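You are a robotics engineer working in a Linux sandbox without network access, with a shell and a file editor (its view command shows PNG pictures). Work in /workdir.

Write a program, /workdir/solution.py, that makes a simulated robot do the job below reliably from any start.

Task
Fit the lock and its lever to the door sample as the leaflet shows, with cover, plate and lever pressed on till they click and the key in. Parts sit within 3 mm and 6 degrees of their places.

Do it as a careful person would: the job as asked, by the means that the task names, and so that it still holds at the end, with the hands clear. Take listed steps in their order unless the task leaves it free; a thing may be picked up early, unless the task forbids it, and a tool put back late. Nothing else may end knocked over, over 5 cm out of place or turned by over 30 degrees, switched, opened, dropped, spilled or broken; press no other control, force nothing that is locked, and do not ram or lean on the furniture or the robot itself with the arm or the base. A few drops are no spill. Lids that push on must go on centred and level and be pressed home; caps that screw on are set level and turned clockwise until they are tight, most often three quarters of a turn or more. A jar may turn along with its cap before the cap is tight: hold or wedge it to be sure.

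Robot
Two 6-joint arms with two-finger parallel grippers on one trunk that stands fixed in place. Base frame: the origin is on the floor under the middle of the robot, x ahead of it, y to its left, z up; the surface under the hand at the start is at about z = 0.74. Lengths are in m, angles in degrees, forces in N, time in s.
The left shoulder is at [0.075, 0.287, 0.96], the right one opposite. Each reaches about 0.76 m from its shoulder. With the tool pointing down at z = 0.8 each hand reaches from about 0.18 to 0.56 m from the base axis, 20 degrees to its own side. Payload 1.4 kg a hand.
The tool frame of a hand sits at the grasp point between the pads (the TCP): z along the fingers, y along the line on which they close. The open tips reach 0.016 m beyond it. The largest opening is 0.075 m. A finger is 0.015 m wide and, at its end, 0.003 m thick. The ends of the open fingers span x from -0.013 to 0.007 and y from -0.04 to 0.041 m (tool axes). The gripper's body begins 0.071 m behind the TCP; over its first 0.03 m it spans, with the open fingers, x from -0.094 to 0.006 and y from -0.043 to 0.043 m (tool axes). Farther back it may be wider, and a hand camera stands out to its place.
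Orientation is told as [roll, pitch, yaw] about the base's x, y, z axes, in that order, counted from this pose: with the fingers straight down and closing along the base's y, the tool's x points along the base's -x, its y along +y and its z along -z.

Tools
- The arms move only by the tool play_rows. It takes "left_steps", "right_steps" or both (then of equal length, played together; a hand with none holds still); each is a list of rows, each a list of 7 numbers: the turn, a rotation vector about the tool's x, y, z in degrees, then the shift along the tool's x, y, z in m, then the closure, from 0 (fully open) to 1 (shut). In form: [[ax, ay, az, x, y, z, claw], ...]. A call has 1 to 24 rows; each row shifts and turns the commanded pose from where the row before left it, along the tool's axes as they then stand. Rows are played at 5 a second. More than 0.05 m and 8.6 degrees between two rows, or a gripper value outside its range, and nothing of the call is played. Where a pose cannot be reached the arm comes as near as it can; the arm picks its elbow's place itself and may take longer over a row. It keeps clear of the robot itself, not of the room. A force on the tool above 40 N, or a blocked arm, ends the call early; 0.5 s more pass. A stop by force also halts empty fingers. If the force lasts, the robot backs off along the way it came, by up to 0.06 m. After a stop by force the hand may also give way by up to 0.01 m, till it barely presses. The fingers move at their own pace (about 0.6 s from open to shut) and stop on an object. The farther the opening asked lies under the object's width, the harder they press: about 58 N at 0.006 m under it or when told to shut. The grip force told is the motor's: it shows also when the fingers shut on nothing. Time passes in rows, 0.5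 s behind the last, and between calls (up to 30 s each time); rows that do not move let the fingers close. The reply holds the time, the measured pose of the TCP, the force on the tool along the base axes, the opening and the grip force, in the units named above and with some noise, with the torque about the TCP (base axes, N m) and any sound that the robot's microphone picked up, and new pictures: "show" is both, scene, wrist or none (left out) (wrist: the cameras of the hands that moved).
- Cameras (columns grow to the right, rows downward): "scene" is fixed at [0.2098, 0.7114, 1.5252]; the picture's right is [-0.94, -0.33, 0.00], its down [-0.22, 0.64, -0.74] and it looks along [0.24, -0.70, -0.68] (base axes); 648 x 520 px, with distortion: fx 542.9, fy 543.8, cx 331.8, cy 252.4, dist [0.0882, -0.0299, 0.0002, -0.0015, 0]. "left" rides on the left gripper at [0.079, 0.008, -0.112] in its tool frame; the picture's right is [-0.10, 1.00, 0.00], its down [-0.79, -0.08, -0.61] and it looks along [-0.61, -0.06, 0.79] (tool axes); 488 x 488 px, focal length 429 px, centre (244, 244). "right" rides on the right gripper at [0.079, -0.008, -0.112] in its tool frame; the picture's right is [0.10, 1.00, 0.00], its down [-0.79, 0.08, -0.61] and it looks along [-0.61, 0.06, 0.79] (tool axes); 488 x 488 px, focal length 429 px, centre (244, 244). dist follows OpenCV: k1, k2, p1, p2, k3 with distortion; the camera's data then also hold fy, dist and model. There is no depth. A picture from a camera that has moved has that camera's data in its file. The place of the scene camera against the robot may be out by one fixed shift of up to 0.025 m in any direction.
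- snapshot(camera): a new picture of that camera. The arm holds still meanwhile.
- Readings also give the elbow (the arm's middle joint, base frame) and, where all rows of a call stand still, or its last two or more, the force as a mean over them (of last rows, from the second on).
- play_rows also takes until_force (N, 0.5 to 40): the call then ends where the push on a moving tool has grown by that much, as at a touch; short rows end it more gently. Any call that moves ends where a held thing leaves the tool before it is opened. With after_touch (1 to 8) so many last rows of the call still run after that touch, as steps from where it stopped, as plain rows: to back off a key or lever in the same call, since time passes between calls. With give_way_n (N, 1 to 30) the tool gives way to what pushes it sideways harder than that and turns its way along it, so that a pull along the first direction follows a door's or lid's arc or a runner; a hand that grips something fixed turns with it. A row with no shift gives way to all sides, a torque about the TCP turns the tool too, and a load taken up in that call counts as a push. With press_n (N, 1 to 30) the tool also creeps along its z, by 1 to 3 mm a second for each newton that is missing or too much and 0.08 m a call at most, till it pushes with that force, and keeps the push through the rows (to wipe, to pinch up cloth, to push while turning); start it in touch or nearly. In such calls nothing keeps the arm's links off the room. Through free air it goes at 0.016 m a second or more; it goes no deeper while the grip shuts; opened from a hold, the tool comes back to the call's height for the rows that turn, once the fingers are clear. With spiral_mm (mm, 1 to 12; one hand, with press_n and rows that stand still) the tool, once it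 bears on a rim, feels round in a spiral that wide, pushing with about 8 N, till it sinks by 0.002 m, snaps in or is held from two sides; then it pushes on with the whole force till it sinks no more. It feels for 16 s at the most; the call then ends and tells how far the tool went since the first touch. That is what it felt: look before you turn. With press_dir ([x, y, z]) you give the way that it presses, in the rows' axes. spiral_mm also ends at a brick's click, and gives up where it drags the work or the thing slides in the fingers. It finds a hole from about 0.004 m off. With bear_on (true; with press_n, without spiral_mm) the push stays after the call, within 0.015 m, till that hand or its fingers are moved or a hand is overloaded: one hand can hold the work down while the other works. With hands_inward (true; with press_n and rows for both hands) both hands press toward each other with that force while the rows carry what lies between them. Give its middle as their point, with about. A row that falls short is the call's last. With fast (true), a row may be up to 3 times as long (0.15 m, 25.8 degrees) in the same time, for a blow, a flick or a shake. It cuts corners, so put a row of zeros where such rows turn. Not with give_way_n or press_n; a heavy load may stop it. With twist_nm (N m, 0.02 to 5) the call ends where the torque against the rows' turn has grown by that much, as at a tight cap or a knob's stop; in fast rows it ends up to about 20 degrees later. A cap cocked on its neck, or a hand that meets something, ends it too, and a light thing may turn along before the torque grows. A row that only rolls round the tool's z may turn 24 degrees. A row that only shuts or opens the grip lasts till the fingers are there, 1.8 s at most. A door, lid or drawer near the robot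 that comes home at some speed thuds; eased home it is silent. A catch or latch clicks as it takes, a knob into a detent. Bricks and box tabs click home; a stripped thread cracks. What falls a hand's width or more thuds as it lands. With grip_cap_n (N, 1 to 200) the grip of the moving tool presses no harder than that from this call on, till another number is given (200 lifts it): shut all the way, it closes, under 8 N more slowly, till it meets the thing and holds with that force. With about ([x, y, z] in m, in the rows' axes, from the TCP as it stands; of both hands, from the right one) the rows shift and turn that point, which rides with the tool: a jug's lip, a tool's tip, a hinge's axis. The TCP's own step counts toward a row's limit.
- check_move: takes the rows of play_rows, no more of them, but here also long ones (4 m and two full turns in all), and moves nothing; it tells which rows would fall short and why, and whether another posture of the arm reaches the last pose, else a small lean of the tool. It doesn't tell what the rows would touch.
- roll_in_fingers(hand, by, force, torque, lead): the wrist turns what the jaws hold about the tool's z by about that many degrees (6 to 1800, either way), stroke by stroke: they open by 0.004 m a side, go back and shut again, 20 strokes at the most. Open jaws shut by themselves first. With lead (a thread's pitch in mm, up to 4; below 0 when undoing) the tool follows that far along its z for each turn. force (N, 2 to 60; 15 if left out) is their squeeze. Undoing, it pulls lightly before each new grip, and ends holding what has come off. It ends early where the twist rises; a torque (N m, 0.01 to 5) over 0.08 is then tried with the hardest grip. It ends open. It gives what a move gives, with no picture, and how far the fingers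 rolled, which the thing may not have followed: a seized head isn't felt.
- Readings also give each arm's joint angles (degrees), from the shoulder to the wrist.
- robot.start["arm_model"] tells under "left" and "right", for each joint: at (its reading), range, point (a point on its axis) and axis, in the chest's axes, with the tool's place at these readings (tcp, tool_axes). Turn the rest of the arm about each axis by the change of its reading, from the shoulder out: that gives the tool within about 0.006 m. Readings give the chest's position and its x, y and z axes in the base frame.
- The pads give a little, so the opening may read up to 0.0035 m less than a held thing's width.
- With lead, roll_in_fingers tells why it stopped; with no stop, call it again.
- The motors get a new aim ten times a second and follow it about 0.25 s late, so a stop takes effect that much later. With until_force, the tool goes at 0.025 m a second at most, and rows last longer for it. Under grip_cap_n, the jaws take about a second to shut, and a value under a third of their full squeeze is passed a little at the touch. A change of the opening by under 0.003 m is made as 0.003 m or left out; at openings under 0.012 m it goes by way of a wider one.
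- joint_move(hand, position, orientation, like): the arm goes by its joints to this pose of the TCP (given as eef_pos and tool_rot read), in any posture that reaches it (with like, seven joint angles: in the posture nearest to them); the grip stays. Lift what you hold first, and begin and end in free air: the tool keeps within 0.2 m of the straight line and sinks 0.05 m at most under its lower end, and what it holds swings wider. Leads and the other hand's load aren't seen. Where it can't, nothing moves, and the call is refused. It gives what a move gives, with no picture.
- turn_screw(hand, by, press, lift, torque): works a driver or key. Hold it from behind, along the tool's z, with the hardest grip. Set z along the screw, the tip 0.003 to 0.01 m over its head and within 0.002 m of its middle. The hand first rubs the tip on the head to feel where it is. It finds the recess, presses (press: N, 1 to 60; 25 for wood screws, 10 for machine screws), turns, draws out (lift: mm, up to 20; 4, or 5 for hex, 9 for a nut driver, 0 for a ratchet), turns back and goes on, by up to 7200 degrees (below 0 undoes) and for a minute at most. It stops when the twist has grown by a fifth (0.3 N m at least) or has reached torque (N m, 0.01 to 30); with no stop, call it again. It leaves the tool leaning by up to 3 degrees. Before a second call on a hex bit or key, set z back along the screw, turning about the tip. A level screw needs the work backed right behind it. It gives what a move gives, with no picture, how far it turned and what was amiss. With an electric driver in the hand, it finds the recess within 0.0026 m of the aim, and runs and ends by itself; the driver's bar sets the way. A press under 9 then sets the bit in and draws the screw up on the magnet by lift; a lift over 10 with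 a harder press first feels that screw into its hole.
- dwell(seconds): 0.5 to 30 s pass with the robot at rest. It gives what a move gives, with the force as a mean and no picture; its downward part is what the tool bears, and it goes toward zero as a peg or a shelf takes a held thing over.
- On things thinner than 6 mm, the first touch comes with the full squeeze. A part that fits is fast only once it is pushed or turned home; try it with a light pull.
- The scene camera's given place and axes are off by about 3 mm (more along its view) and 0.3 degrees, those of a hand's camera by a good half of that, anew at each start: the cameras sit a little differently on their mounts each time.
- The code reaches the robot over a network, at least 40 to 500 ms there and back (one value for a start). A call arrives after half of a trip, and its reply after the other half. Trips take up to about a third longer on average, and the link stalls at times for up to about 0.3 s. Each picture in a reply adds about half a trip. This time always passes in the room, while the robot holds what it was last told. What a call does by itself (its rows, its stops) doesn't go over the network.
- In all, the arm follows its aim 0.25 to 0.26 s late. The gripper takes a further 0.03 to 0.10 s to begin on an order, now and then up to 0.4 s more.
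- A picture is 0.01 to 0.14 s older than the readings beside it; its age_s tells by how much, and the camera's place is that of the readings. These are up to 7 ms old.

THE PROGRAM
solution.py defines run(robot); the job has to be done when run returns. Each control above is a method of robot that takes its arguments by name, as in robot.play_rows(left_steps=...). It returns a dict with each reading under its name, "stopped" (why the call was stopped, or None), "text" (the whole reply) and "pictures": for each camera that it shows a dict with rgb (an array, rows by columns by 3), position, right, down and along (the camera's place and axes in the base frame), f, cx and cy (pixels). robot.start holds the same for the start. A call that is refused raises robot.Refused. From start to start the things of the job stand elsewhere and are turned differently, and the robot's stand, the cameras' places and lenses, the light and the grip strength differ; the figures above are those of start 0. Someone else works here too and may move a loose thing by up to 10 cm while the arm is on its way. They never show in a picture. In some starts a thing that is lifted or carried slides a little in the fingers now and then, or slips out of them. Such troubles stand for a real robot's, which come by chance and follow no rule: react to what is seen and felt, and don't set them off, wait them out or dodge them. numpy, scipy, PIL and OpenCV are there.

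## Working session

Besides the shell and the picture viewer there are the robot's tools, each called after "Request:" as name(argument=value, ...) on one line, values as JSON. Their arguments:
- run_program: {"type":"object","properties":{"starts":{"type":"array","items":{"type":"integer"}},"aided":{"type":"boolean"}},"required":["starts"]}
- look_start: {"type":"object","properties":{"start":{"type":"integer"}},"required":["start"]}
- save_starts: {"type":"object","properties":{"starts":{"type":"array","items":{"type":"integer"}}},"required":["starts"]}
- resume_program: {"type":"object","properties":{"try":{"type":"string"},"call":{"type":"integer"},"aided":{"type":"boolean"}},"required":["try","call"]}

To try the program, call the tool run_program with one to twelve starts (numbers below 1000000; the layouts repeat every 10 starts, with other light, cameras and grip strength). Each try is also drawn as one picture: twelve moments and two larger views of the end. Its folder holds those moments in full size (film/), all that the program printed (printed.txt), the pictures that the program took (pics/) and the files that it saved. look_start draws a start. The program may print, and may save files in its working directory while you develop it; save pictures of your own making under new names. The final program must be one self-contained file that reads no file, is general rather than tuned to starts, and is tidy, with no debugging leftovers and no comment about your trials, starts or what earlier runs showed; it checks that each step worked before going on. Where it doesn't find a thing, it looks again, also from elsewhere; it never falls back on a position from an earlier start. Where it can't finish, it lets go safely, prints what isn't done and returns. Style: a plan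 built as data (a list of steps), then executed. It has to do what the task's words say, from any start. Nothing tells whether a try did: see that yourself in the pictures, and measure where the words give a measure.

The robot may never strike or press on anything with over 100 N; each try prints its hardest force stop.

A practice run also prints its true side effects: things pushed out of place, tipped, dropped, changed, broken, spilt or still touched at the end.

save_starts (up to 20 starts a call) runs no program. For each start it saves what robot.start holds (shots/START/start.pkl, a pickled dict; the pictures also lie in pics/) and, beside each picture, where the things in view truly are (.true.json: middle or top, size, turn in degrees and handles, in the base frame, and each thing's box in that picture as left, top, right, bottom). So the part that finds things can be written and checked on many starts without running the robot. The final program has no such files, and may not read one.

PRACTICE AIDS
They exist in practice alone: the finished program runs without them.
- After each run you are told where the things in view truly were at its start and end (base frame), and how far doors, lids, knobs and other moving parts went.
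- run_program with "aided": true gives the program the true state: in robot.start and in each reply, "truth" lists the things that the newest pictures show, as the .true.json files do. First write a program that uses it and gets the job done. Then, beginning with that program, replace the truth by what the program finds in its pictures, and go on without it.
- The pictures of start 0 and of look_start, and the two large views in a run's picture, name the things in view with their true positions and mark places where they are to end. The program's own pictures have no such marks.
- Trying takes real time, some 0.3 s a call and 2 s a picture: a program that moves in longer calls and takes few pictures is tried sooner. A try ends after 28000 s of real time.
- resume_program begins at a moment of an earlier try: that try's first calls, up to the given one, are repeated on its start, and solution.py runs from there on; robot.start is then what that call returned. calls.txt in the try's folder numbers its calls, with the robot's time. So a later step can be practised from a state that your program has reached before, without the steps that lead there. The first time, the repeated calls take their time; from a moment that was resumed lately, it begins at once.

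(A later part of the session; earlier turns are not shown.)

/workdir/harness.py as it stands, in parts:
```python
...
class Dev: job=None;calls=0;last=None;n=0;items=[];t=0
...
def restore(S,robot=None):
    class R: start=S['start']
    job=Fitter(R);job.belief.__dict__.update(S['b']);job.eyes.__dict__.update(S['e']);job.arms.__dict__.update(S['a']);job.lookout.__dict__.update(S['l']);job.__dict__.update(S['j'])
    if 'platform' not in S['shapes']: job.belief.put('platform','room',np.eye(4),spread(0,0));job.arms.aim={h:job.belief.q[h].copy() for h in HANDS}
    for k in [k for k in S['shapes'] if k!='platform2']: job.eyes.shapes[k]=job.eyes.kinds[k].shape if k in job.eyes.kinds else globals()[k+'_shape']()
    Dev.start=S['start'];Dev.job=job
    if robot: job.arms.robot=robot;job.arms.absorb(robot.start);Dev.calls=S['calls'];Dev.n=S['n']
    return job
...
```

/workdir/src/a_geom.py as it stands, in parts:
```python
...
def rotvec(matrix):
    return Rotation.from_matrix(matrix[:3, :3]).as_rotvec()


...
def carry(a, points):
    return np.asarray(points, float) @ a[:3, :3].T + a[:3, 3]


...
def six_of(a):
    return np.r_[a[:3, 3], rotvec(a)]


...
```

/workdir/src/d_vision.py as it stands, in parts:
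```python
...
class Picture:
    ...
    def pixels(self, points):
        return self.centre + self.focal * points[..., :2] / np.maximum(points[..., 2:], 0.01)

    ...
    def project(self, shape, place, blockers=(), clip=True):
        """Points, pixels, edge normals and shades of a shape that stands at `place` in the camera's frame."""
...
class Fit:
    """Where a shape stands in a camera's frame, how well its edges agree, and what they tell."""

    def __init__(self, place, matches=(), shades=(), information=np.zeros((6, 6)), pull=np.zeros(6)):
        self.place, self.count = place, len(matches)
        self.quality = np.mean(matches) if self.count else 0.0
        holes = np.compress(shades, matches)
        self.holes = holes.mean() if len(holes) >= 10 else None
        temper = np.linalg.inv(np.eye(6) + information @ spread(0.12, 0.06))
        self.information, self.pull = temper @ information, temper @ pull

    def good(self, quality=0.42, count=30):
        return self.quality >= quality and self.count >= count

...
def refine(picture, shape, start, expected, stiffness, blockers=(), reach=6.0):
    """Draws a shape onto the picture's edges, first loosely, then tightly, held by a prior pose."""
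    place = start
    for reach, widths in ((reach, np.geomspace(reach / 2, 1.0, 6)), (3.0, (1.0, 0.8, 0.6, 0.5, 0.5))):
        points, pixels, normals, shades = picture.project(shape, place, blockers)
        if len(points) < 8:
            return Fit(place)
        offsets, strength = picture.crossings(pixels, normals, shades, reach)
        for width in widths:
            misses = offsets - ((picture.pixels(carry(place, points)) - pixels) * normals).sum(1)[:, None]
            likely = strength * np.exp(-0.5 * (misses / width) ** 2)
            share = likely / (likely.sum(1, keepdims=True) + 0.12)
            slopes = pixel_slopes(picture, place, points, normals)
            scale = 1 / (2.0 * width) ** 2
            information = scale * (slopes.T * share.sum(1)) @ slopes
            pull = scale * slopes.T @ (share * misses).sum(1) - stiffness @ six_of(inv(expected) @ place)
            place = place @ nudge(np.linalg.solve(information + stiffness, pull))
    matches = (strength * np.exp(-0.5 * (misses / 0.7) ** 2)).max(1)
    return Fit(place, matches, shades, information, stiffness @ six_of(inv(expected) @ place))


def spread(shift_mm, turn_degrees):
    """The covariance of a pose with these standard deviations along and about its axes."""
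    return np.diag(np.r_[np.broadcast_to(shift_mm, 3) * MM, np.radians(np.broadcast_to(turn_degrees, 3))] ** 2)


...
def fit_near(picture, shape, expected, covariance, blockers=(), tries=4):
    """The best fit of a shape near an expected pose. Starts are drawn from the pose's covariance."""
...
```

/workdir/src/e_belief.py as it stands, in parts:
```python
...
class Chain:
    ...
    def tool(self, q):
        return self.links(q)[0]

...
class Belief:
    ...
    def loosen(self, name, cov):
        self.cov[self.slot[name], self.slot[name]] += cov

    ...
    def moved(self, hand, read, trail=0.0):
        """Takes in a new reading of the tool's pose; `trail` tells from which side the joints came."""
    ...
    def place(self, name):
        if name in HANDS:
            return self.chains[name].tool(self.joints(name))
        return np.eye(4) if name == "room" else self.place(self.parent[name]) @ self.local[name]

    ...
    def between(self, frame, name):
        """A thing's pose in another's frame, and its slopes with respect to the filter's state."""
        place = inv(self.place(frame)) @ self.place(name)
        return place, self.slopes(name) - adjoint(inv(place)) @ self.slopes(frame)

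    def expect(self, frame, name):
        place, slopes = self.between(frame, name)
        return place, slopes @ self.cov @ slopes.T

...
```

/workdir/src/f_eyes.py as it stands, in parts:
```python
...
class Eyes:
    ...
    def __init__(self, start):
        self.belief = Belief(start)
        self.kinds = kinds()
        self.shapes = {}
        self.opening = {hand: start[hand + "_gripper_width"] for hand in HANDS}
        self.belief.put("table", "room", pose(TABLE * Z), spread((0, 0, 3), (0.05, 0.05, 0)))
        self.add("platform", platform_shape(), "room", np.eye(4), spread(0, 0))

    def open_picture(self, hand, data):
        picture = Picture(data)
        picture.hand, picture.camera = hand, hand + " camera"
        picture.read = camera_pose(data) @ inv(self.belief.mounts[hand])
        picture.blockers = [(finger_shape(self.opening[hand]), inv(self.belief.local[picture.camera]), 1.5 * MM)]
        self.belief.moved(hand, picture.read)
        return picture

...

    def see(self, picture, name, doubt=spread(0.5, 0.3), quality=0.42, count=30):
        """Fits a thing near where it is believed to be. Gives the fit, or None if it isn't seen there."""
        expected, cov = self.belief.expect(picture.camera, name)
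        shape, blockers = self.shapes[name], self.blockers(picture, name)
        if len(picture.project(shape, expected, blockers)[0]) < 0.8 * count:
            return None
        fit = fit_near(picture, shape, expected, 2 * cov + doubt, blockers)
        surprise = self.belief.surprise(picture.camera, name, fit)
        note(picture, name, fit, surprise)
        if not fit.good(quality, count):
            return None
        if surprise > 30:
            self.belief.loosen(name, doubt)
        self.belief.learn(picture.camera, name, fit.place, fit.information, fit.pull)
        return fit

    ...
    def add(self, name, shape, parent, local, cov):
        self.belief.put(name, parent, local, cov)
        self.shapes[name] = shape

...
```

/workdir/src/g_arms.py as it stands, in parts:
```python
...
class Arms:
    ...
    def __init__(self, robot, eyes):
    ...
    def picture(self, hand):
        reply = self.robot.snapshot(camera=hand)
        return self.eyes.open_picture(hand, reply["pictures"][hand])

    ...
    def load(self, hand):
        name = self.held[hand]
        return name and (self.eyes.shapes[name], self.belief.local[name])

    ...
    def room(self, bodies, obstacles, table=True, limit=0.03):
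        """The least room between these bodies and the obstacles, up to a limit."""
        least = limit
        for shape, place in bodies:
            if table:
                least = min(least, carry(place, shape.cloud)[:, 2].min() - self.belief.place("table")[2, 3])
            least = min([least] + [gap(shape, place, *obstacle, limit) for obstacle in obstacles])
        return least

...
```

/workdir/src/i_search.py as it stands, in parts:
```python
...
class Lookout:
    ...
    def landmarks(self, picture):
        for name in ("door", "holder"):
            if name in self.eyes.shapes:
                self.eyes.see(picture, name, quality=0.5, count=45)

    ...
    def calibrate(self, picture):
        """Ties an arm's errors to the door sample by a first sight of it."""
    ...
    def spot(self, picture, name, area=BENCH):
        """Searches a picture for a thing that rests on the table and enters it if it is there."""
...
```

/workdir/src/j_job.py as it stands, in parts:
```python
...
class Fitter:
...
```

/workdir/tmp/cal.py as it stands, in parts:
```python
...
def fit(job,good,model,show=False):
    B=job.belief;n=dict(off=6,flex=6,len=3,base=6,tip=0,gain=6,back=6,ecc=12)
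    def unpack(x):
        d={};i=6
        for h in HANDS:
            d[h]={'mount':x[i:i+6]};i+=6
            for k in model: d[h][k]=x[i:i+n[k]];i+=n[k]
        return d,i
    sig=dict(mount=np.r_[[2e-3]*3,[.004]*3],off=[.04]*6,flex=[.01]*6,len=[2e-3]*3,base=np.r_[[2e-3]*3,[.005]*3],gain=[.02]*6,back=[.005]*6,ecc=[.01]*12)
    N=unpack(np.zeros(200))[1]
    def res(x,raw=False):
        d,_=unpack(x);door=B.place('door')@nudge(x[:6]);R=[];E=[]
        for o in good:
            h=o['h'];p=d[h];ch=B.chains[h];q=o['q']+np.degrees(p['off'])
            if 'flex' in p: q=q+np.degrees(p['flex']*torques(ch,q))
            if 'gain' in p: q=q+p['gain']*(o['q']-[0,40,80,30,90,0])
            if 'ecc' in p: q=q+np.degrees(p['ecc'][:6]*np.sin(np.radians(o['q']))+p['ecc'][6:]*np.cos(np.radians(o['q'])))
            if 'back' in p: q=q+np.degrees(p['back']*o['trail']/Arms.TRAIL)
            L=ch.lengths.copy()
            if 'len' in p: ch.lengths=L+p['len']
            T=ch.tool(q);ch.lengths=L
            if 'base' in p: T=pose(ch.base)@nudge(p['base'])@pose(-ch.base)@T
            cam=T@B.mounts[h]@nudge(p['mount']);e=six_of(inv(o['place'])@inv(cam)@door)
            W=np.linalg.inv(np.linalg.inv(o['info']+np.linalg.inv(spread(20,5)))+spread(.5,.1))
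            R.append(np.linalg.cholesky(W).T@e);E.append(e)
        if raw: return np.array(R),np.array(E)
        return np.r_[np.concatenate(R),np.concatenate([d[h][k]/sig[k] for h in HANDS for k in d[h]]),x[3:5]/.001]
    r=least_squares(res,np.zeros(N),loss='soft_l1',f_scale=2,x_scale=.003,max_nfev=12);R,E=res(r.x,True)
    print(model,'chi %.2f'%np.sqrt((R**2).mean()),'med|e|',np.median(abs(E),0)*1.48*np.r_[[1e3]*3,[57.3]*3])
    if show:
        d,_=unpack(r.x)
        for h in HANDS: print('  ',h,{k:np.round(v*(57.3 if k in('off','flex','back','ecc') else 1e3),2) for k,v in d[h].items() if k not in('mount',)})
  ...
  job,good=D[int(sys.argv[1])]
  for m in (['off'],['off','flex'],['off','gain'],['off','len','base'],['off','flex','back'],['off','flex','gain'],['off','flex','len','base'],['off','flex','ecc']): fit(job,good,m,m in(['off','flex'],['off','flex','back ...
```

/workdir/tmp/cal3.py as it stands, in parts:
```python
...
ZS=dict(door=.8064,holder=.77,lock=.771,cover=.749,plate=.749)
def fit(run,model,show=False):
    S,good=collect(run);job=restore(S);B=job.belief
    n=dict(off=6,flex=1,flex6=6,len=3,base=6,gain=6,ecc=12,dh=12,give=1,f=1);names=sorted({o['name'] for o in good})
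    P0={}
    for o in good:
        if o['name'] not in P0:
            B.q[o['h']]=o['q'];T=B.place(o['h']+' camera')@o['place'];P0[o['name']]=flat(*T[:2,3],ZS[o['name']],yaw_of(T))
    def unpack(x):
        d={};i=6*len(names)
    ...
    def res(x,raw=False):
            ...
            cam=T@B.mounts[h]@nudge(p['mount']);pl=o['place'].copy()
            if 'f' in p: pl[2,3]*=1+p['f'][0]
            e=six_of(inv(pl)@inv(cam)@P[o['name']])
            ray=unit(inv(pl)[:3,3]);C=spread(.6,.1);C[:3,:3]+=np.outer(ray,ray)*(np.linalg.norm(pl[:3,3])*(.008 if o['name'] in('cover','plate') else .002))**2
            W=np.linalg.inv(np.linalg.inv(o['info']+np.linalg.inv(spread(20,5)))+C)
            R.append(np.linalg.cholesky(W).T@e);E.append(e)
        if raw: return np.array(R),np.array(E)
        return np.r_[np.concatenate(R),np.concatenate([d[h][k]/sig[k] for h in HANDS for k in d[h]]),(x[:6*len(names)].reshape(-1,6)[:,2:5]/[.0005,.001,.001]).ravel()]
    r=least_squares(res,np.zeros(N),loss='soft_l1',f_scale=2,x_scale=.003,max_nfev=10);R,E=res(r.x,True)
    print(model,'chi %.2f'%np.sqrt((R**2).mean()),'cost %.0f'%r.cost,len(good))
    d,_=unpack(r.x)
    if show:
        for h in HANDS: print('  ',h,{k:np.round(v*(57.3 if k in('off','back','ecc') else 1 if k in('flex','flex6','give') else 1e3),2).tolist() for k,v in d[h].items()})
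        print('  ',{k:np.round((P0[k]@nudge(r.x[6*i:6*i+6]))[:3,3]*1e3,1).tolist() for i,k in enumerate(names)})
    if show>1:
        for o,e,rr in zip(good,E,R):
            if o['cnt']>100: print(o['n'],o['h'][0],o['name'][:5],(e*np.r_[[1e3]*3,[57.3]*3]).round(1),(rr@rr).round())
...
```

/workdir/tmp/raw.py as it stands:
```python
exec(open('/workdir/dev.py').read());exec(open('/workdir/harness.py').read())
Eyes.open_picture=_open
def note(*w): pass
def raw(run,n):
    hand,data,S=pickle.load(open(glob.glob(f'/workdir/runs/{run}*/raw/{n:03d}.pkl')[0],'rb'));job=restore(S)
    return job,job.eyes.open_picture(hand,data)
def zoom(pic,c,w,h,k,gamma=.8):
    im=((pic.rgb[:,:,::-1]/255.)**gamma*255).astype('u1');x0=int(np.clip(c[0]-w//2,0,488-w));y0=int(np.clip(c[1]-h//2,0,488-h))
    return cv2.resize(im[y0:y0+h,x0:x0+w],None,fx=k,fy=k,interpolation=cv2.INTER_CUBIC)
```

```bash
cd /workdir; python - <<'E'
s=open('tmp/cal3.py').read()
s=s.replace("r=least_squares(res,np.zeros(N),loss='soft_l1',f_scale=2,x_scale=.003,max_nfev=10);","r=gn(res,N);")
s=s.replace("def fit(","""def gn(res,N):
    x=np.zeros(N)
    for it in range(3):
        r0=res(x);J=np.array([(res(x+1e-5*np.eye(N)[i])-r0)/1e-5 for i in range(N)]).T;dx=np.zeros(N)
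        for k in range(8):
            w=1/np.sqrt(1+((r0+J@dx)/2)**2);dx=-np.linalg.solve((J.T*w)@J,J.T@(w*r0))
        x=x+dx
    class R: pass
    R.x=x;R.cost=(4*(np.sqrt(1+(res(x)/2)**2)-1)).sum();return R
def fit(""",1)
open('tmp/cal3.py','w').write(s)
E
(python tmp/cal3.py 029_start39 2 off > tmp/o1 &  python tmp/cal3.py 029_start39 1 off,flex,give off,base off,f off,len off,gain | grep -v "^   {" > tmp/o2; wait); cat tmp/o1 tmp/o2
```

```text
['off'] chi 1.36 cost 202 39
   left {'mount': [0.08, 2.03, -3.65, 0.93, 3.84, 2.75], 'off': [0.75, -0.73, 0.37, -1.44, -0.72, -0.04]}
   right {'mount': [1.93, -1.77, 0.03, -3.86, -4.73, -6.25], 'off': [0.39, -0.14, -0.35, 1.58, -1.29, 4.24]}
   {'cover': [344.5, 140.0, 749.7], 'door': [526.9, -34.7, 805.7], 'holder': [446.4, -428.8, 768.7], 'lock': [629.7, 319.8, 770.0], 'plate': [359.4, -1.2, 749.1]}
1 r door [ 0.6  0.9 -1.8 -0.2  0.1 -0.1] 6.0
1 r lock [ 2.1  0.9 -3.4 -0.5 -1.  -0.5] 19.0
1 r plate [ 0.6  0.4 -0.4 -0.8 -0.2 -0.4] 1.0
2 r door [ 1.2  0.6 -1.2 -0.1 -0.  -0. ] 4.0
2 r lock [ 0.2 -0.5 -0.4 -0.4 -0.9 -0.4] 17.0
4 r door [ 1.2  0.4  0.7  0.1  0.  -0.3] 4.0
4 r holde [-0.7 -0.1  0.3 -0.2 -0.4 -0.3] 6.0
5 r door [ 0.9  0.2 -1.9 -0.4  0.2 -0.2] 7.0
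5 r plate [-0.9 -0.3  0.5 -0.5  0.6 -0.4] 1.0
6 l door [-0.3 -2.2 -1.7  0.2  0.3  0.1] 18.0
6 l holde [ 1.6 -0.9 -1.8  0.4 -0.1  0.5] 8.0
7 l door [-0.3 -2.  -1.8  0.1  0.3  0.1] 17.0
8 l lock [-3.4  0.3  5.9  0.5 -0.   0.5] 24.0
9 l lock [-1.8  1.6  2.6  0.3 -0.9  0.6] 20.0
9 l cover [-0.1  1.1  2.   0.4  0.2 -0.1] 2.0
10 l lock [ 0.9  1.2  0.7 -0.2  0.  -0.2] 9.0
11 l lock [ 0.3 -0.7  0.6 -0.1 -0.1 -0.4] 5.0
14 l door [ 0.  -1.4  0.9  0.3 -0.2 -0. ] 10.0
15 l door [-0.7 -0.2  1.3  0.3 -0.4  0.8] 17.0
16 l door [-5.9  2.9 -0.   0.4  0.1  0.5] 54.0
17 l door [ 1.4  0.9 -1.3  0.4 -0.1  0.3] 20.0
28 r holde [-0.4  0.1  0.1  0.3 -0.5  0.1] 11.0
33 r door [ 0.7 -0.4 -0.1 -0.1 -0.2  0.1] 3.0
42 r cover [ 0.6  2.1 -4.5 -1.5 -0.4  0.5] 56.0
['off', 'flex', 'give'] chi 1.34 cost 193 39
   left {'mount': [-0.28, 2.61, -1.91, 3.47, 5.19, 3.96], 'off': [0.71, -1.44, 0.69, -1.8, -0.84, -0.09], 'flex': [0.06], 'give': [-0.04]}
   right {'mount': [1.77, -1.33, -1.03, -5.18, -5.07, -6.43], 'off': [0.45, 0.36, -0.53, 1.68, -1.24, 4.27], 'flex': [-0.03], 'give': [-0.05]}
['off', 'base'] chi 0.88 cost 82 39
   left {'mount': [0.93, -0.94, -1.63, -0.85, -0.67, -1.26], 'off': [1.07, 0.78, -0.47, -1.31, -0.39, 0.44], 'base': [-0.12, -0.98, 1.93, -0.73, -19.17, -1.14]}
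   right {'mount': [0.89, -0.98, 0.37, -0.69, -2.86, -3.62], 'off': [0.57, 0.32, -0.1, 1.24, -1.2, 4.16], 'base': [0.12, 0.98, -3.05, -4.08, -21.15, -0.63]}
['off', 'f'] chi 1.34 cost 199 39
   left {'mount': [0.05, 1.2, -6.95, 0.84, 3.71, 2.66], 'off': [0.8, -0.55, -0.2, -1.03, -0.72, -0.03], 'f': [10.38]}
   right {'mount': [1.96, -2.11, -0.81, -4.72, -4.49, -6.0], 'off': [0.47, -0.07, -0.59, 1.82, -1.29, 4.26], 'f': [4.11]}
['off', 'len'] chi 1.28 cost 185 39
   left {'mount': [-0.39, 0.89, -0.62, 0.13, 5.43, 4.18], 'off': [1.03, 0.86, -0.56, -1.96, -0.77, 0.01], 'len': [4.76, -5.86, -3.98]}
   right {'mount': [1.97, -1.7, -0.11, -4.24, -4.78, -6.32], 'off': [0.7, -0.11, -0.26, 1.39, -1.27, 4.24], 'len': [0.45, -1.56, 0.16]}
['off', 'gain'] chi 1.24 cost 153 39
   left {'mount': [-1.57, 1.0, -0.74, -1.7, -0.09, 0.77], 'off': [0.64, -1.32, 1.16, -1.57, -0.34, 0.36], 'gain': [10.24, 9.59, -3.82, 3.89, 11.6, 7.05]}
   right {'mount': [1.26, 0.06, -2.54, -4.0, -3.27, -4.29], 'off': [0.35, -0.36, 0.65, 0.5, -1.41, 4.28], 'gain': [3.76, 3.71, 1.39, 9.1, 16.32, 0.27]}
```

```bash
cd /workdir; python - <<'E'
s=open('tmp/cal.py').read()
g=open('tmp/cal3.py').read();g=g[g.index('def gn('):g.index('def fit(')]
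s=s.replace("def fit(",g+"def fit(",1).replace("r=least_squares(res,np.zeros(N),loss='soft_l1',f_scale=2,x_scale=.003,max_nfev=12)","r=gn(res,N)").replace("x[3:5]/.001]","x[3:5]/.001]").replace("[.005]*3],gain","[.015]*3],gain")
s=s[:s.index("  for m in (['off']")]+"  for m in (['off','flex','back'],['off','flex','back','base'],['off','back','base']): fit(job,good,m,True)\n"
open('tmp/cal.py','w').write(s)
E
(for r in 029_start37 029_start33; do python tmp/cal3.py $r 1 off off,base | grep -v "^   {"; done > tmp/o1 &  (python tmp/cal.py 0; python tmp/cal.py 1) > tmp/o2; wait); cat tmp/o1 tmp/o2 | cut -c1-330
```

```text
['off'] chi 0.93 cost 164 63
   left {'mount': [1.1, -2.72, -2.49, 1.9, 6.6, 3.73], 'off': [-0.69, 0.51, -1.12, 3.79, -0.11, -0.84]}
   right {'mount': [-1.47, -1.35, -0.16, 1.0, -0.15, 0.79], 'off': [-0.22, -0.75, 0.1, 1.12, 1.43, -0.16]}
['off', 'base'] chi 0.91 cost 140 63
   left {'mount': [1.43, -2.41, -0.08, 1.47, 3.18, 1.57], 'off': [-0.43, 0.6, -1.23, 3.87, 0.0, -0.61], 'base': [0.03, 0.55, -0.98, 0.42, -5.91, 0.46]}
   right {'mount': [-1.68, -1.22, -0.02, 1.58, 0.1, 1.11], 'off': [-0.05, -0.63, 0.22, 1.01, 1.54, -0.21], 'base': [-0.03, -0.55, -0.43, -4.91, -6.92, 0.05]}
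['off'] chi 1.13 cost 101 29
   left {'mount': [-2.72, 0.19, -0.09, -1.96, 2.98, 3.08], 'off': [-0.32, -0.55, -0.34, 3.53, 1.48, 3.63]}
   right {'mount': [2.25, -1.26, 0.05, -0.84, 0.24, -0.52], 'off': [-1.25, -0.87, 0.19, 1.28, -2.72, -2.55]}
['off', 'base'] chi 0.88 cost 63 29
   left {'mount': [-0.65, -0.13, 0.83, -2.52, -3.79, -3.14], 'off': [-0.21, 0.36, -0.62, 3.62, 1.82, 4.0], 'base': [0.11, -0.2, -2.37, -3.05, -17.67, 0.22]}
   right {'mount': [-0.01, -0.7, 0.87, 0.66, 0.12, 0.58], 'off': [-1.32, -0.08, 0.36, 0.89, -2.6, -2.51], 'base': [-0.11, 0.2, -0.43, 1.21, -17.1, 1.39]}
027 64 64
028 64 64
['off', 'flex', 'back'] chi 0.88 med|e| [0.44 0.44 0.33 0.12 0.14 0.13]
   left {'off': array([ 0.92,  0.78, -0.47, -1.15, -0.43,  0.53]), 'flex': array([ 0.  ,  0.04,  0.03,  0.33,  0.47, -0.02]), 'back': array([-0.25, -0.02,  0.  ,  0.  , -0.06,  0.01])}
   right {'off': array([ 0.52,  1.06,  0.09,  0.99, -1.34,  4.4 ]), 'flex': array([ 0.  ,  0.02, -0.  ,  0.32,  0.44, -0.04]), 'back': array([-0.17, -0.01,  0.01, -0.02, -0.04, -0.03])}
['off', 'flex', 'back', 'base'] chi 0.76 med|e| [0.4  0.37 0.28 0.12 0.09 0.11]
   left {'off': array([ 0.81,  0.5 , -0.15, -1.2 , -0.46,  0.4 ]), 'flex': array([0.  , 0.04, 0.03, 0.23, 0.4 , 0.09]), 'back': array([-0.25, -0.02, -0.  ,  0.01, -0.06,  0.02]), 'base': array([ -0.11,  -2.19,   1.65,   1.27, -14.47,  -1.96])}
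   right {'off': array([ 0.66,  0.12,  0.4 ,  1.24, -1.3 ,  4.37]), 'flex': array([ 0.  ,  0.05, -0.  ,  0.24,  0.3 , -0.14]), 'back': array([-0.15, -0.02, -0.01, -0.03, -0.03, -0.03]), 'base': array([  0.11,   2.19,  -1.65,  -3.34, -15.33,  -1.6 ])}
['off', 'back', 'base'] chi 0.83 med|e| [0.52 0.42 0.29 0.09 0.12 0.09]
   left {'off': array([ 0.73,  0.94, -0.21, -1.16, -0.48,  0.37]), 'back': array([-0.25, -0.01, -0.  ,  0.01, -0.07,  0.02]), 'base': array([ -0.1 ,  -1.84,   1.59,   4.19, -10.46,  -1.77])}
   right {'off': array([ 0.67,  0.7 ,  0.19,  1.18, -1.29,  4.45]), 'back': array([-0.16,  0.  ,  0.  , -0.03, -0.03, -0.03]), 'base': array([  0.1 ,   1.84,  -1.59,  -4.5 , -12.01,  -1.62])}
027 64 64
028 64 64
['off', 'flex', 'back'] chi 0.98 med|e| [0.33 0.43 0.36 0.13 0.19 0.1 ]
   left {'off': array([-0.96, -0.29,  0.18,  4.06,  0.02, -0.64]), 'flex': array([ 0.  ,  0.06, -0.01, -0.02,  0.47,  0.1 ]), 'back': array([-0.24, -0.03, -0.  , -0.  , -0.03,  0.  ])}
   right {'off': array([-0.36, -0.66, -0.23,  1.34,  1.5 , -0.05]), 'flex': array([ 0.  ,  0.08,  0.06,  0.36,  0.14, -0.07]), 'back': array([-0.26, -0.04, -0.01, -0.  , -0.06, -0.03])}
['off', 'flex', 'back', 'base'] chi 0.95 med|e| [0.34 0.4  0.3  0.11 0.13 0.09]
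   left {'off': array([-0.75, -0.04,  0.07,  4.05,  0.01, -0.51]), 'flex': array([ 0.  ,  0.05, -0.02,  0.03,  0.57,  0.09]), 'back': array([-0.24, -0.03, -0.  , -0.  , -0.04,  0.  ]), 'base': array([ 0.08,  1.2 , -0.06, -0.51, -6.26,  1.83])}
   right {'off': array([-0.43, -0.21, -0.25,  1.26,  1.52, -0.18]), 'flex': array([0.  , 0.08, 0.06, 0.49, 0.51, 0.06]), 'back': array([-0.26, -0.03, -0.  ,  0.01, -0.08, -0.03]), 'base': array([ -0.08,  -1.2 ,   0.06,   0.91, -11.18,   1.05])}
['off', 'back', 'base'] chi 1.07 med|e| [0.47 0.4  0.29 0.14 0.22 0.11]
   left {'off': array([-0.77,  0.67, -0.42,  3.89,  0.01, -0.55]), 'back': array([-0.27, -0.03,  0.01,  0.02, -0.07,  0.01]), 'base': array([ 0.08,  1.81,  0.04,  3.12, -1.25,  1.87])}
   right {'off': array([-0.36,  0.54, -0.03,  1.  ,  1.51, -0.09]), 'back': array([-0.27, -0.02, -0.01, -0.  , -0.07, -0.03]), 'base': array([-0.08, -1.81, -0.04, -0.84, -5.62,  0.87])}
```

```bash
cd /workdir
python - <<'E'
def sub(p,*pairs):
    s=open(p).read()
    for a,b in pairs:
        assert s.count(a)==1,(p,a,s.count(a));s=s.replace(a,b)
    open(p,'w').write(s)
open('/workdir/tmp/ed.py','w').write('''def sub(p,*pairs):
    p='/workdir/src/'+p if '/' not in p else p
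    s=open(p).read()
    for a,b in pairs:
        assert s.count(a)==1,(p,a,s.count(a));s=s.replace(a,b)
    open(p,'w').write(s)
''')
sub('src/d_vision.py',
('''    def __init__(self, place, matches=(), shades=(), information=np.zeros((6, 6)), pull=np.zeros(6)):''',
'''    def __init__(self, place, matches=(), shades=(), information=np.zeros((6, 6)), pull=np.zeros(6), depth_error=0 * Z):'''),
('''        temper = np.linalg.inv(np.eye(6) + information @ spread(0.12, 0.06))
''','''        noise = spread(0.12, 0.06) + np.pad(np.outer(depth_error, depth_error), (0, 3))
        temper = np.linalg.inv(np.eye(6) + information @ noise)
'''),
('''    return Fit(place, matches, shades, information, stiffness @ six_of(inv(expected) @ place))
''','''    depth_error = (points.mean(0) - inv(place)[:3, 3]) * 0.3 / np.linalg.norm(pixels.std(0))
    return Fit(place, matches, shades, information, stiffness @ six_of(inv(expected) @ place), depth_error)
'''))
sub('src/f_eyes.py',
('spread((0, 0, 3), (0.05, 0.05, 0)))','spread((0, 0, 3), (0.3, 0.8, 0)))'),
('''    def see(self, picture, name, doubt=spread(0.5, 0.3), quality=0.42, count=30):
        """Fits a thing near where it is believed to be. Gives the fit, or None if it isn't seen there."""
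        expected, cov = self.belief.expect(picture.camera, name)
        shape, blockers = self.shapes[name], self.blockers(picture, name)
        if len(picture.project(shape, expected, blockers)[0]) < 0.8 * count:
            return None
        fit = fit_near(picture, shape, expected, 2 * cov + doubt, blockers)
        surprise = self.belief.surprise(picture.camera, name, fit)
        note(picture, name, fit, surprise)
        if not fit.good(quality, count):
            return None
        if surprise > 30:
            self.belief.loosen(name, doubt)
''','''    def see(self, picture, name, doubts=(spread(0.5, 0.3),), quality=0.45, count=30):
        """Fits a thing near where it is believed to be, with growing doubts about that.

        Gives the fit, or None if the thing isn't seen there.
        """
        expected, cov = self.belief.expect(picture.camera, name)
        shape, blockers = self.shapes[name], self.blockers(picture, name)
        if len(picture.project(shape, expected, blockers)[0]) < 0.8 * count:
            return None
        fit = Fit(expected)
        for wider in doubts:
            other = fit_near(picture, shape, expected, 2 * cov + wider, blockers, 4 if wider is doubts[0] else 7)
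            if other.count >= 0.7 * fit.count and other.quality > fit.quality + 0.06:
                fit, doubt = other, wider
            if fit.good(0.68, count):
                break
        surprise = self.belief.surprise(picture.camera, name, fit)
        note(picture, name, fit, surprise)
        if not fit.good(quality, count):
            return None
        if surprise > 30 or doubt is not doubts[0]:
            self.belief.loosen(name, doubt)
'''))
sub('src/g_arms.py',
('''                least = min(least, carry(place, shape.cloud)[:, 2].min() - self.belief.place("table")[2, 3])''',
'''                least = min(least, carry(inv(self.belief.place("table")) @ place, shape.cloud)[:, 2].min())'''))
E
cat > tmp/rs.py <<'E'
# replay the pictures of a run through the current filter (no held things): prints surprises
exec(open('/workdir/tmp/raw.py').read())
run=sys.argv[1];N=len(glob.glob(f'runs/{run}/raw/*.pkl'))
hand,data,S=pickle.load(open(f'runs/{run}/raw/001.pkl','rb'))
class R: start=S['start']
job=Fitter(R);B=job.belief;E=job.eyes;L=job.lookout
def note(*w):
    if isinstance(w[0],Picture) and w[2].count and w[3]>=0:
        d=six_of(inv(B.between(w[0].camera,w[1])[0])@w[2].place)*np.r_[[1e3]*3,[57.3]*3];print(n,w[0].hand[0],w[1][:4],w[2],'s%.0f'%w[3],d.round(1))
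for n in range(1,N+1):
    hand,data,S=pickle.load(open(f'runs/{run}/raw/{n:03d}.pkl','rb'));old=restore(S);Dev.job=job
    for h in HANDS:
        B.moved(h,B.chains[h].tool(old.belief.q[h]));B.q[h]=old.belief.q[h];B.give[h]=old.belief.give[h]
    E.opening=old.eyes.opening
    for k in list(E.shapes):
        if k in old.belief.parent and old.belief.parent[k] not in('table','holder') and k not in('platform','stand'): E.add(k,E.shapes[k],old.belief.parent[k],old.belief.local[k],spread(1,1))
    p=E.open_picture(hand,data)
    if hand not in L.calibrated: L.calibrate(p)
    else: L.landmarks(p)
    nxt=pickle.load(open(f'runs/{run}/raw/{min(n+1,N):03d}.pkl','rb'))[2]['shapes']
    for name in ('holder','lock','plate','cover','cylinder'):
        if name not in E.shapes:
            if name in nxt: L.spot(p,name)
        elif B.parent[name]=='table' and name!='holder': E.see(p,name,(spread(.5,.3),spread(3,1)),.5,60)
print('tilt',np.degrees(rotvec(B.place('table'))),B.place('table')[:3,3]*1e3,B.place('door')[:3,3]*1e3)
E
python tmp/rs.py 029_start39 | cut -c1-80 | pr -2 -t -w 160
```

```text
2 r door 0.85/267/0.94 s5 [-5.6	 4.6 -2.   0.1	0.3 -0. ]			24 r door 0.66/84/0.61 s8 [-0.4	 1.1  0.1 -0.  -0.1  0.1]
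2 r lock 0.73/252/0.75 s3 [ 1.6	 0.4 -1.2  0.1	0.3 -0.1]			25 r door 0.65/81/0.63 s6 [ 0.4	 0.7 -0.1 -0.1 -0.3 -0.2]
3 r door 0.76/86 s3 [-2.9 -3.6 -4.6 -0.7  0.1  0.2]				26 r door 0.71/50 s1 [-1.3  0.5 -0.6 -0.   0.1	0.1]
4 r door 0.90/108/0.93 s1 [-0.8	 1.2  0.8  0.1 -0.1  0. ]			26 r hold 0.72/54 s1 [-0.2 -0.2 -0.4  0.   0.	0. ]
5 r door 0.86/229/0.87 s2 [-0.1 -0.4  0.2  0.1 -0.2 -0. ]			27 r door 0.69/45 s1 [ 0.7 -0.4	 0.3 -0.1 -0.  -0.1]
5 r plat 0.81/168/0.87 s3 [ 0.4	 0.1 -0.5 -0.  -0.2  0.2]			27 r hold 0.81/86/0.95 s6 [-0.5 -0.6  0.7  0.	0.3  0. ]
6 l cyli 0.78/215/0.89 s2 [ 0.7	 0.2  0.6 -0.1 -0.2  0.8]			28 r door 0.72/42 s2 [-0.4  0.3 -0.  -0.1  0.2 -0.1]
7 l door 0.86/453/0.93 s0 [-0.2 -1.  -0.4 -0.1	0.  -0. ]			28 r hold 0.82/120/0.95 s1 [-0.5  0.1  0.3 -0.1	 0.1 -0.1]
7 l cyli 0.70/112/0.89 s5 [ 0.7 -0.1  0.2 -0.2 -0.3  0.4]			29 r door 0.74/45 s1 [-1.   0.5 -0.5  0.   0.1	0.1]
8 l lock 0.75/414/0.85 s4 [ 2.5 -2.9 -1.8 -0.3 -0.1 -0.1]			29 r hold 0.74/55 s1 [-0.3  0.3 -0.2  0.   0.1 -0. ]
9 l lock 0.77/255/0.83 s6 [ 1.4 -0.1  1.5 -0.2	0.1 -0.3]			30 r door 0.79/55 s3 [ 0.5 -1.6 -0.4 -0.1  0.  -0.3]
10 l lock 0.74/296/0.90 s4 [-2.4 -1.1 -0.8 -0.2 -0.2  0.1]			31 r door 0.81/63/0.89 s3 [-0.4	 0.5  0.1  0.1	0.1  0.2]
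11 l lock 0.72/287/0.87 s15 [ 0.6  1.7 -0.  -0.1  0.1  0.1]			32 r door 0.81/66/0.77 s3 [-0.	-0.6  0.1 -0.	0.2  0. ]
12 l lock 0.68/215/0.92 s1 [-0.6  0.6  0.1  0.1 -0.  -0. ]			33 r door 0.75/118/0.72 s4 [-1.	  0.3 -0.1  0.	-0.1  0. ]
14 l door 0.89/59/0.90 s6 [ 0.7	 3.1 -1.2  0.2	0.1  0.2]			34 r hold 0.87/46 s0 [ 0.4 -0.2	 0.2  0.  -0.1 -0. ]
15 l door 0.81/196/0.79 s5 [ 0.4  0.1 -0.6  0.	 0.2 -0.2]			35 r hold 0.88/46 s0 [ 0.   0.1	 0.1 -0.  -0.	0. ]
15 l plat 0.51/72/0.47 s4 [-0.7	 1.4  0.5 -0.1 -0.2 -0.5]			36 r hold 0.87/43 s2 [ 0.   0.3 -0.7 -0.1 -0.1 -0.1]
16 l door 0.80/205/0.80 s3 [-1.1 -0.6  0.7 -0.1 -0.1 -0.1]			38 r door 0.78/72/0.73 s3 [-0.5 -1.1  0.6 -0.	0.  -0.1]
17 l door 0.87/220/0.92 s2 [-0.5 -0.1  0.8 -0.	-0.  -0.1]			39 r door 0.74/86/0.67 s1 [-0.1 -0.3 -0.3  0.  -0.1  0. ]
18 r cyli 0.68/135 s5 [ 0.8  1.8 -0.9  0.4  0.1 -0.6]				40 r door 0.74/86/0.68 s5 [-0.4	 0.6 -0.1  0.2 -0.   0.1]
19 r cyli 0.70/136 s2 [-0.2  0.1 -0.7  0.   0.1	 0.1]				41 r door 0.77/68/0.77 s12 [-1.1  0.8 -0.1 -0.1 -0.2  0.2]
20 r cyli 0.69/136 s2 [ 0.1  0.3 -0.2  0.2  0.2	 0. ]				42 r cove 0.71/134/0.62 s27 [ 1.  -2.7	2.   1.	 -0.4  1.6]
22 r door 0.79/84/0.81 s10 [ 1.5  3.2 -0.   0.3 -0.3  0.1]			tilt [0.04 1.38 0.  ] [	 0.03  -0.   742.23] [525.33 -35.88 796.65]
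23 r door 0.72/79/0.77 s2 [ 0.4 -0.6 -0.5 -0.1 -0.1 -0.1]
```

```bash
cd /workdir; cat tmp/edges.py; cat tmp/e1.py
```

```text
exec(open('/workdir/tmp/raw.py').read())
from scipy.spatial import cKDTree
def groups(shape):
    e=shape.edges;g=[0]
    for a,b in zip(e,e[1:]):
        same=a[3:6]@b[3:6]>.75 and a[6:9]@b[6:9]>.75 and a[9:12]@b[9:12]>.75 and np.linalg.norm(a[:3]-b[:3])<.0075 and abs((a[:3]-b[:3])@a[6:9])<1e-4
        g.append(g[-1]+(not same))
    return np.array(g)
def audit(shape,views,iters=3,least=30,prior=.5):
    """views: (picture, expected, cov, blockers); joint fit of per-edge offsets and per-view poses"""
    g=groups(shape);G=g.max()+1;e0=shape.edges.copy();A=e0[:,6:9];Bv=np.cross(e0[:,3:6],A)
    Bv=Bv*np.where((Bv*e0[:,9:12]).sum(1)<-.1,-1,1)[:,None];x=np.zeros(2*G);places=[v[1] for v in views]
    for it in range(iters+1):
        shape.edges[:,:3]=e0[:,:3]+x[2*g,None]*A+x[2*g+1,None]*Bv;tree=cKDTree(shape.edges[:,:3])
        H=np.eye(2*G)/(prior*MM)**2;b=-H@x;cnt=np.zeros(G);hit=np.zeros(G);Q=[]
        for k,(p,ex,cov,bl) in enumerate(views):
            K=np.linalg.inv(cov);f=refine(p,shape,places[k],ex,K,bl,3.);places[k]=f.place;Q.append(f.quality)
            P,u,n,sh=p.project(shape,f.place,bl)
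            if len(P)<10: continue
            d,i=tree.query(P);o,s=p.crossings(u,n,sh,3);lk=s*np.exp(-.5*(o/.9)**2);j=lk.argmax(1);r=np.arange(len(P));m=o[r,j];w=lk[r,j]/(lk[r,j]+.1)
            ok=d<.0012;np.add.at(cnt,g[i][ok],1);np.add.at(hit,g[i][ok],(s*np.exp(-.5*(o/.7)**2)).max(1)[ok])
            Jp=pixel_slopes(p,f.place,P,n);Je=np.zeros((len(P),2*G));Je[r,2*g[i]]=(Jp[:,:3]*A[i]).sum(1)*ok;Je[r,2*g[i]+1]=(Jp[:,:3]*Bv[i]).sum(1)*ok
            Hp=(Jp.T*w)@Jp+K;C=(Jp.T*w)@Je;bp=(Jp.T*w)@m-K@six_of(inv(ex)@f.place)
            H+=(Je.T*w)@Je-C.T@np.linalg.solve(Hp,C);b+=(Je.T*w)@m-C.T@np.linalg.solve(Hp,bp)
        if it in(0,iters): print('quality %.3f views %d'%(np.mean(Q),len(Q)))
        if it<iters: x+=np.linalg.solve(H,b)
    sd=np.sqrt(np.diag(np.linalg.inv(H)))/MM
    for k in range(G):
        if cnt[k]<least: continue
        i=np.where(g==k)[0];i=i[len(i)//2]
        print('%2d n%4d q%.2f at'%(k,cnt[k],hit[k]/cnt[k]),np.round(e0[i,:3]/MM,1),'A',A[i].round(1),'%+.2f(%.2f)'%(x[2*k]/MM,sd[2*k]),'B',Bv[i].round(1),'%+.2f(%.2f)'%(x[2*k+1]/MM,sd[2*k+1]))
exec(open('/workdir/tmp/edges.py').read())
views=[]
for r in ('027','028'):
    S,out=pickle.load(open(glob.glob(f'runs/{r}*/cal.pkl')[0],'rb'));job=restore(S);door=job.belief.place('door')
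    B=Belief(S['start']);B.put('door','room',door,spread((10,10,3),(.1,.1,2)));fs=sorted(glob.glob(f'runs/{r}*/raw/*.pkl'))
    for rep in (0,1):
      for k,o in enumerate(out):
        h=o['h'];B.moved(h,B.chains[h].tool(o['q']),o['trail']);ex,cov=B.expect(h+' camera','door')
        if rep:
            hand,data,S2=pickle.load(open(fs[k],'rb'));p=job.eyes.open_picture(hand,data);views.append((p,ex,cov,[]))
        B.learn(h+' camera','door',o['place'],o['info'])
audit(door_with_mortise(),views)
```

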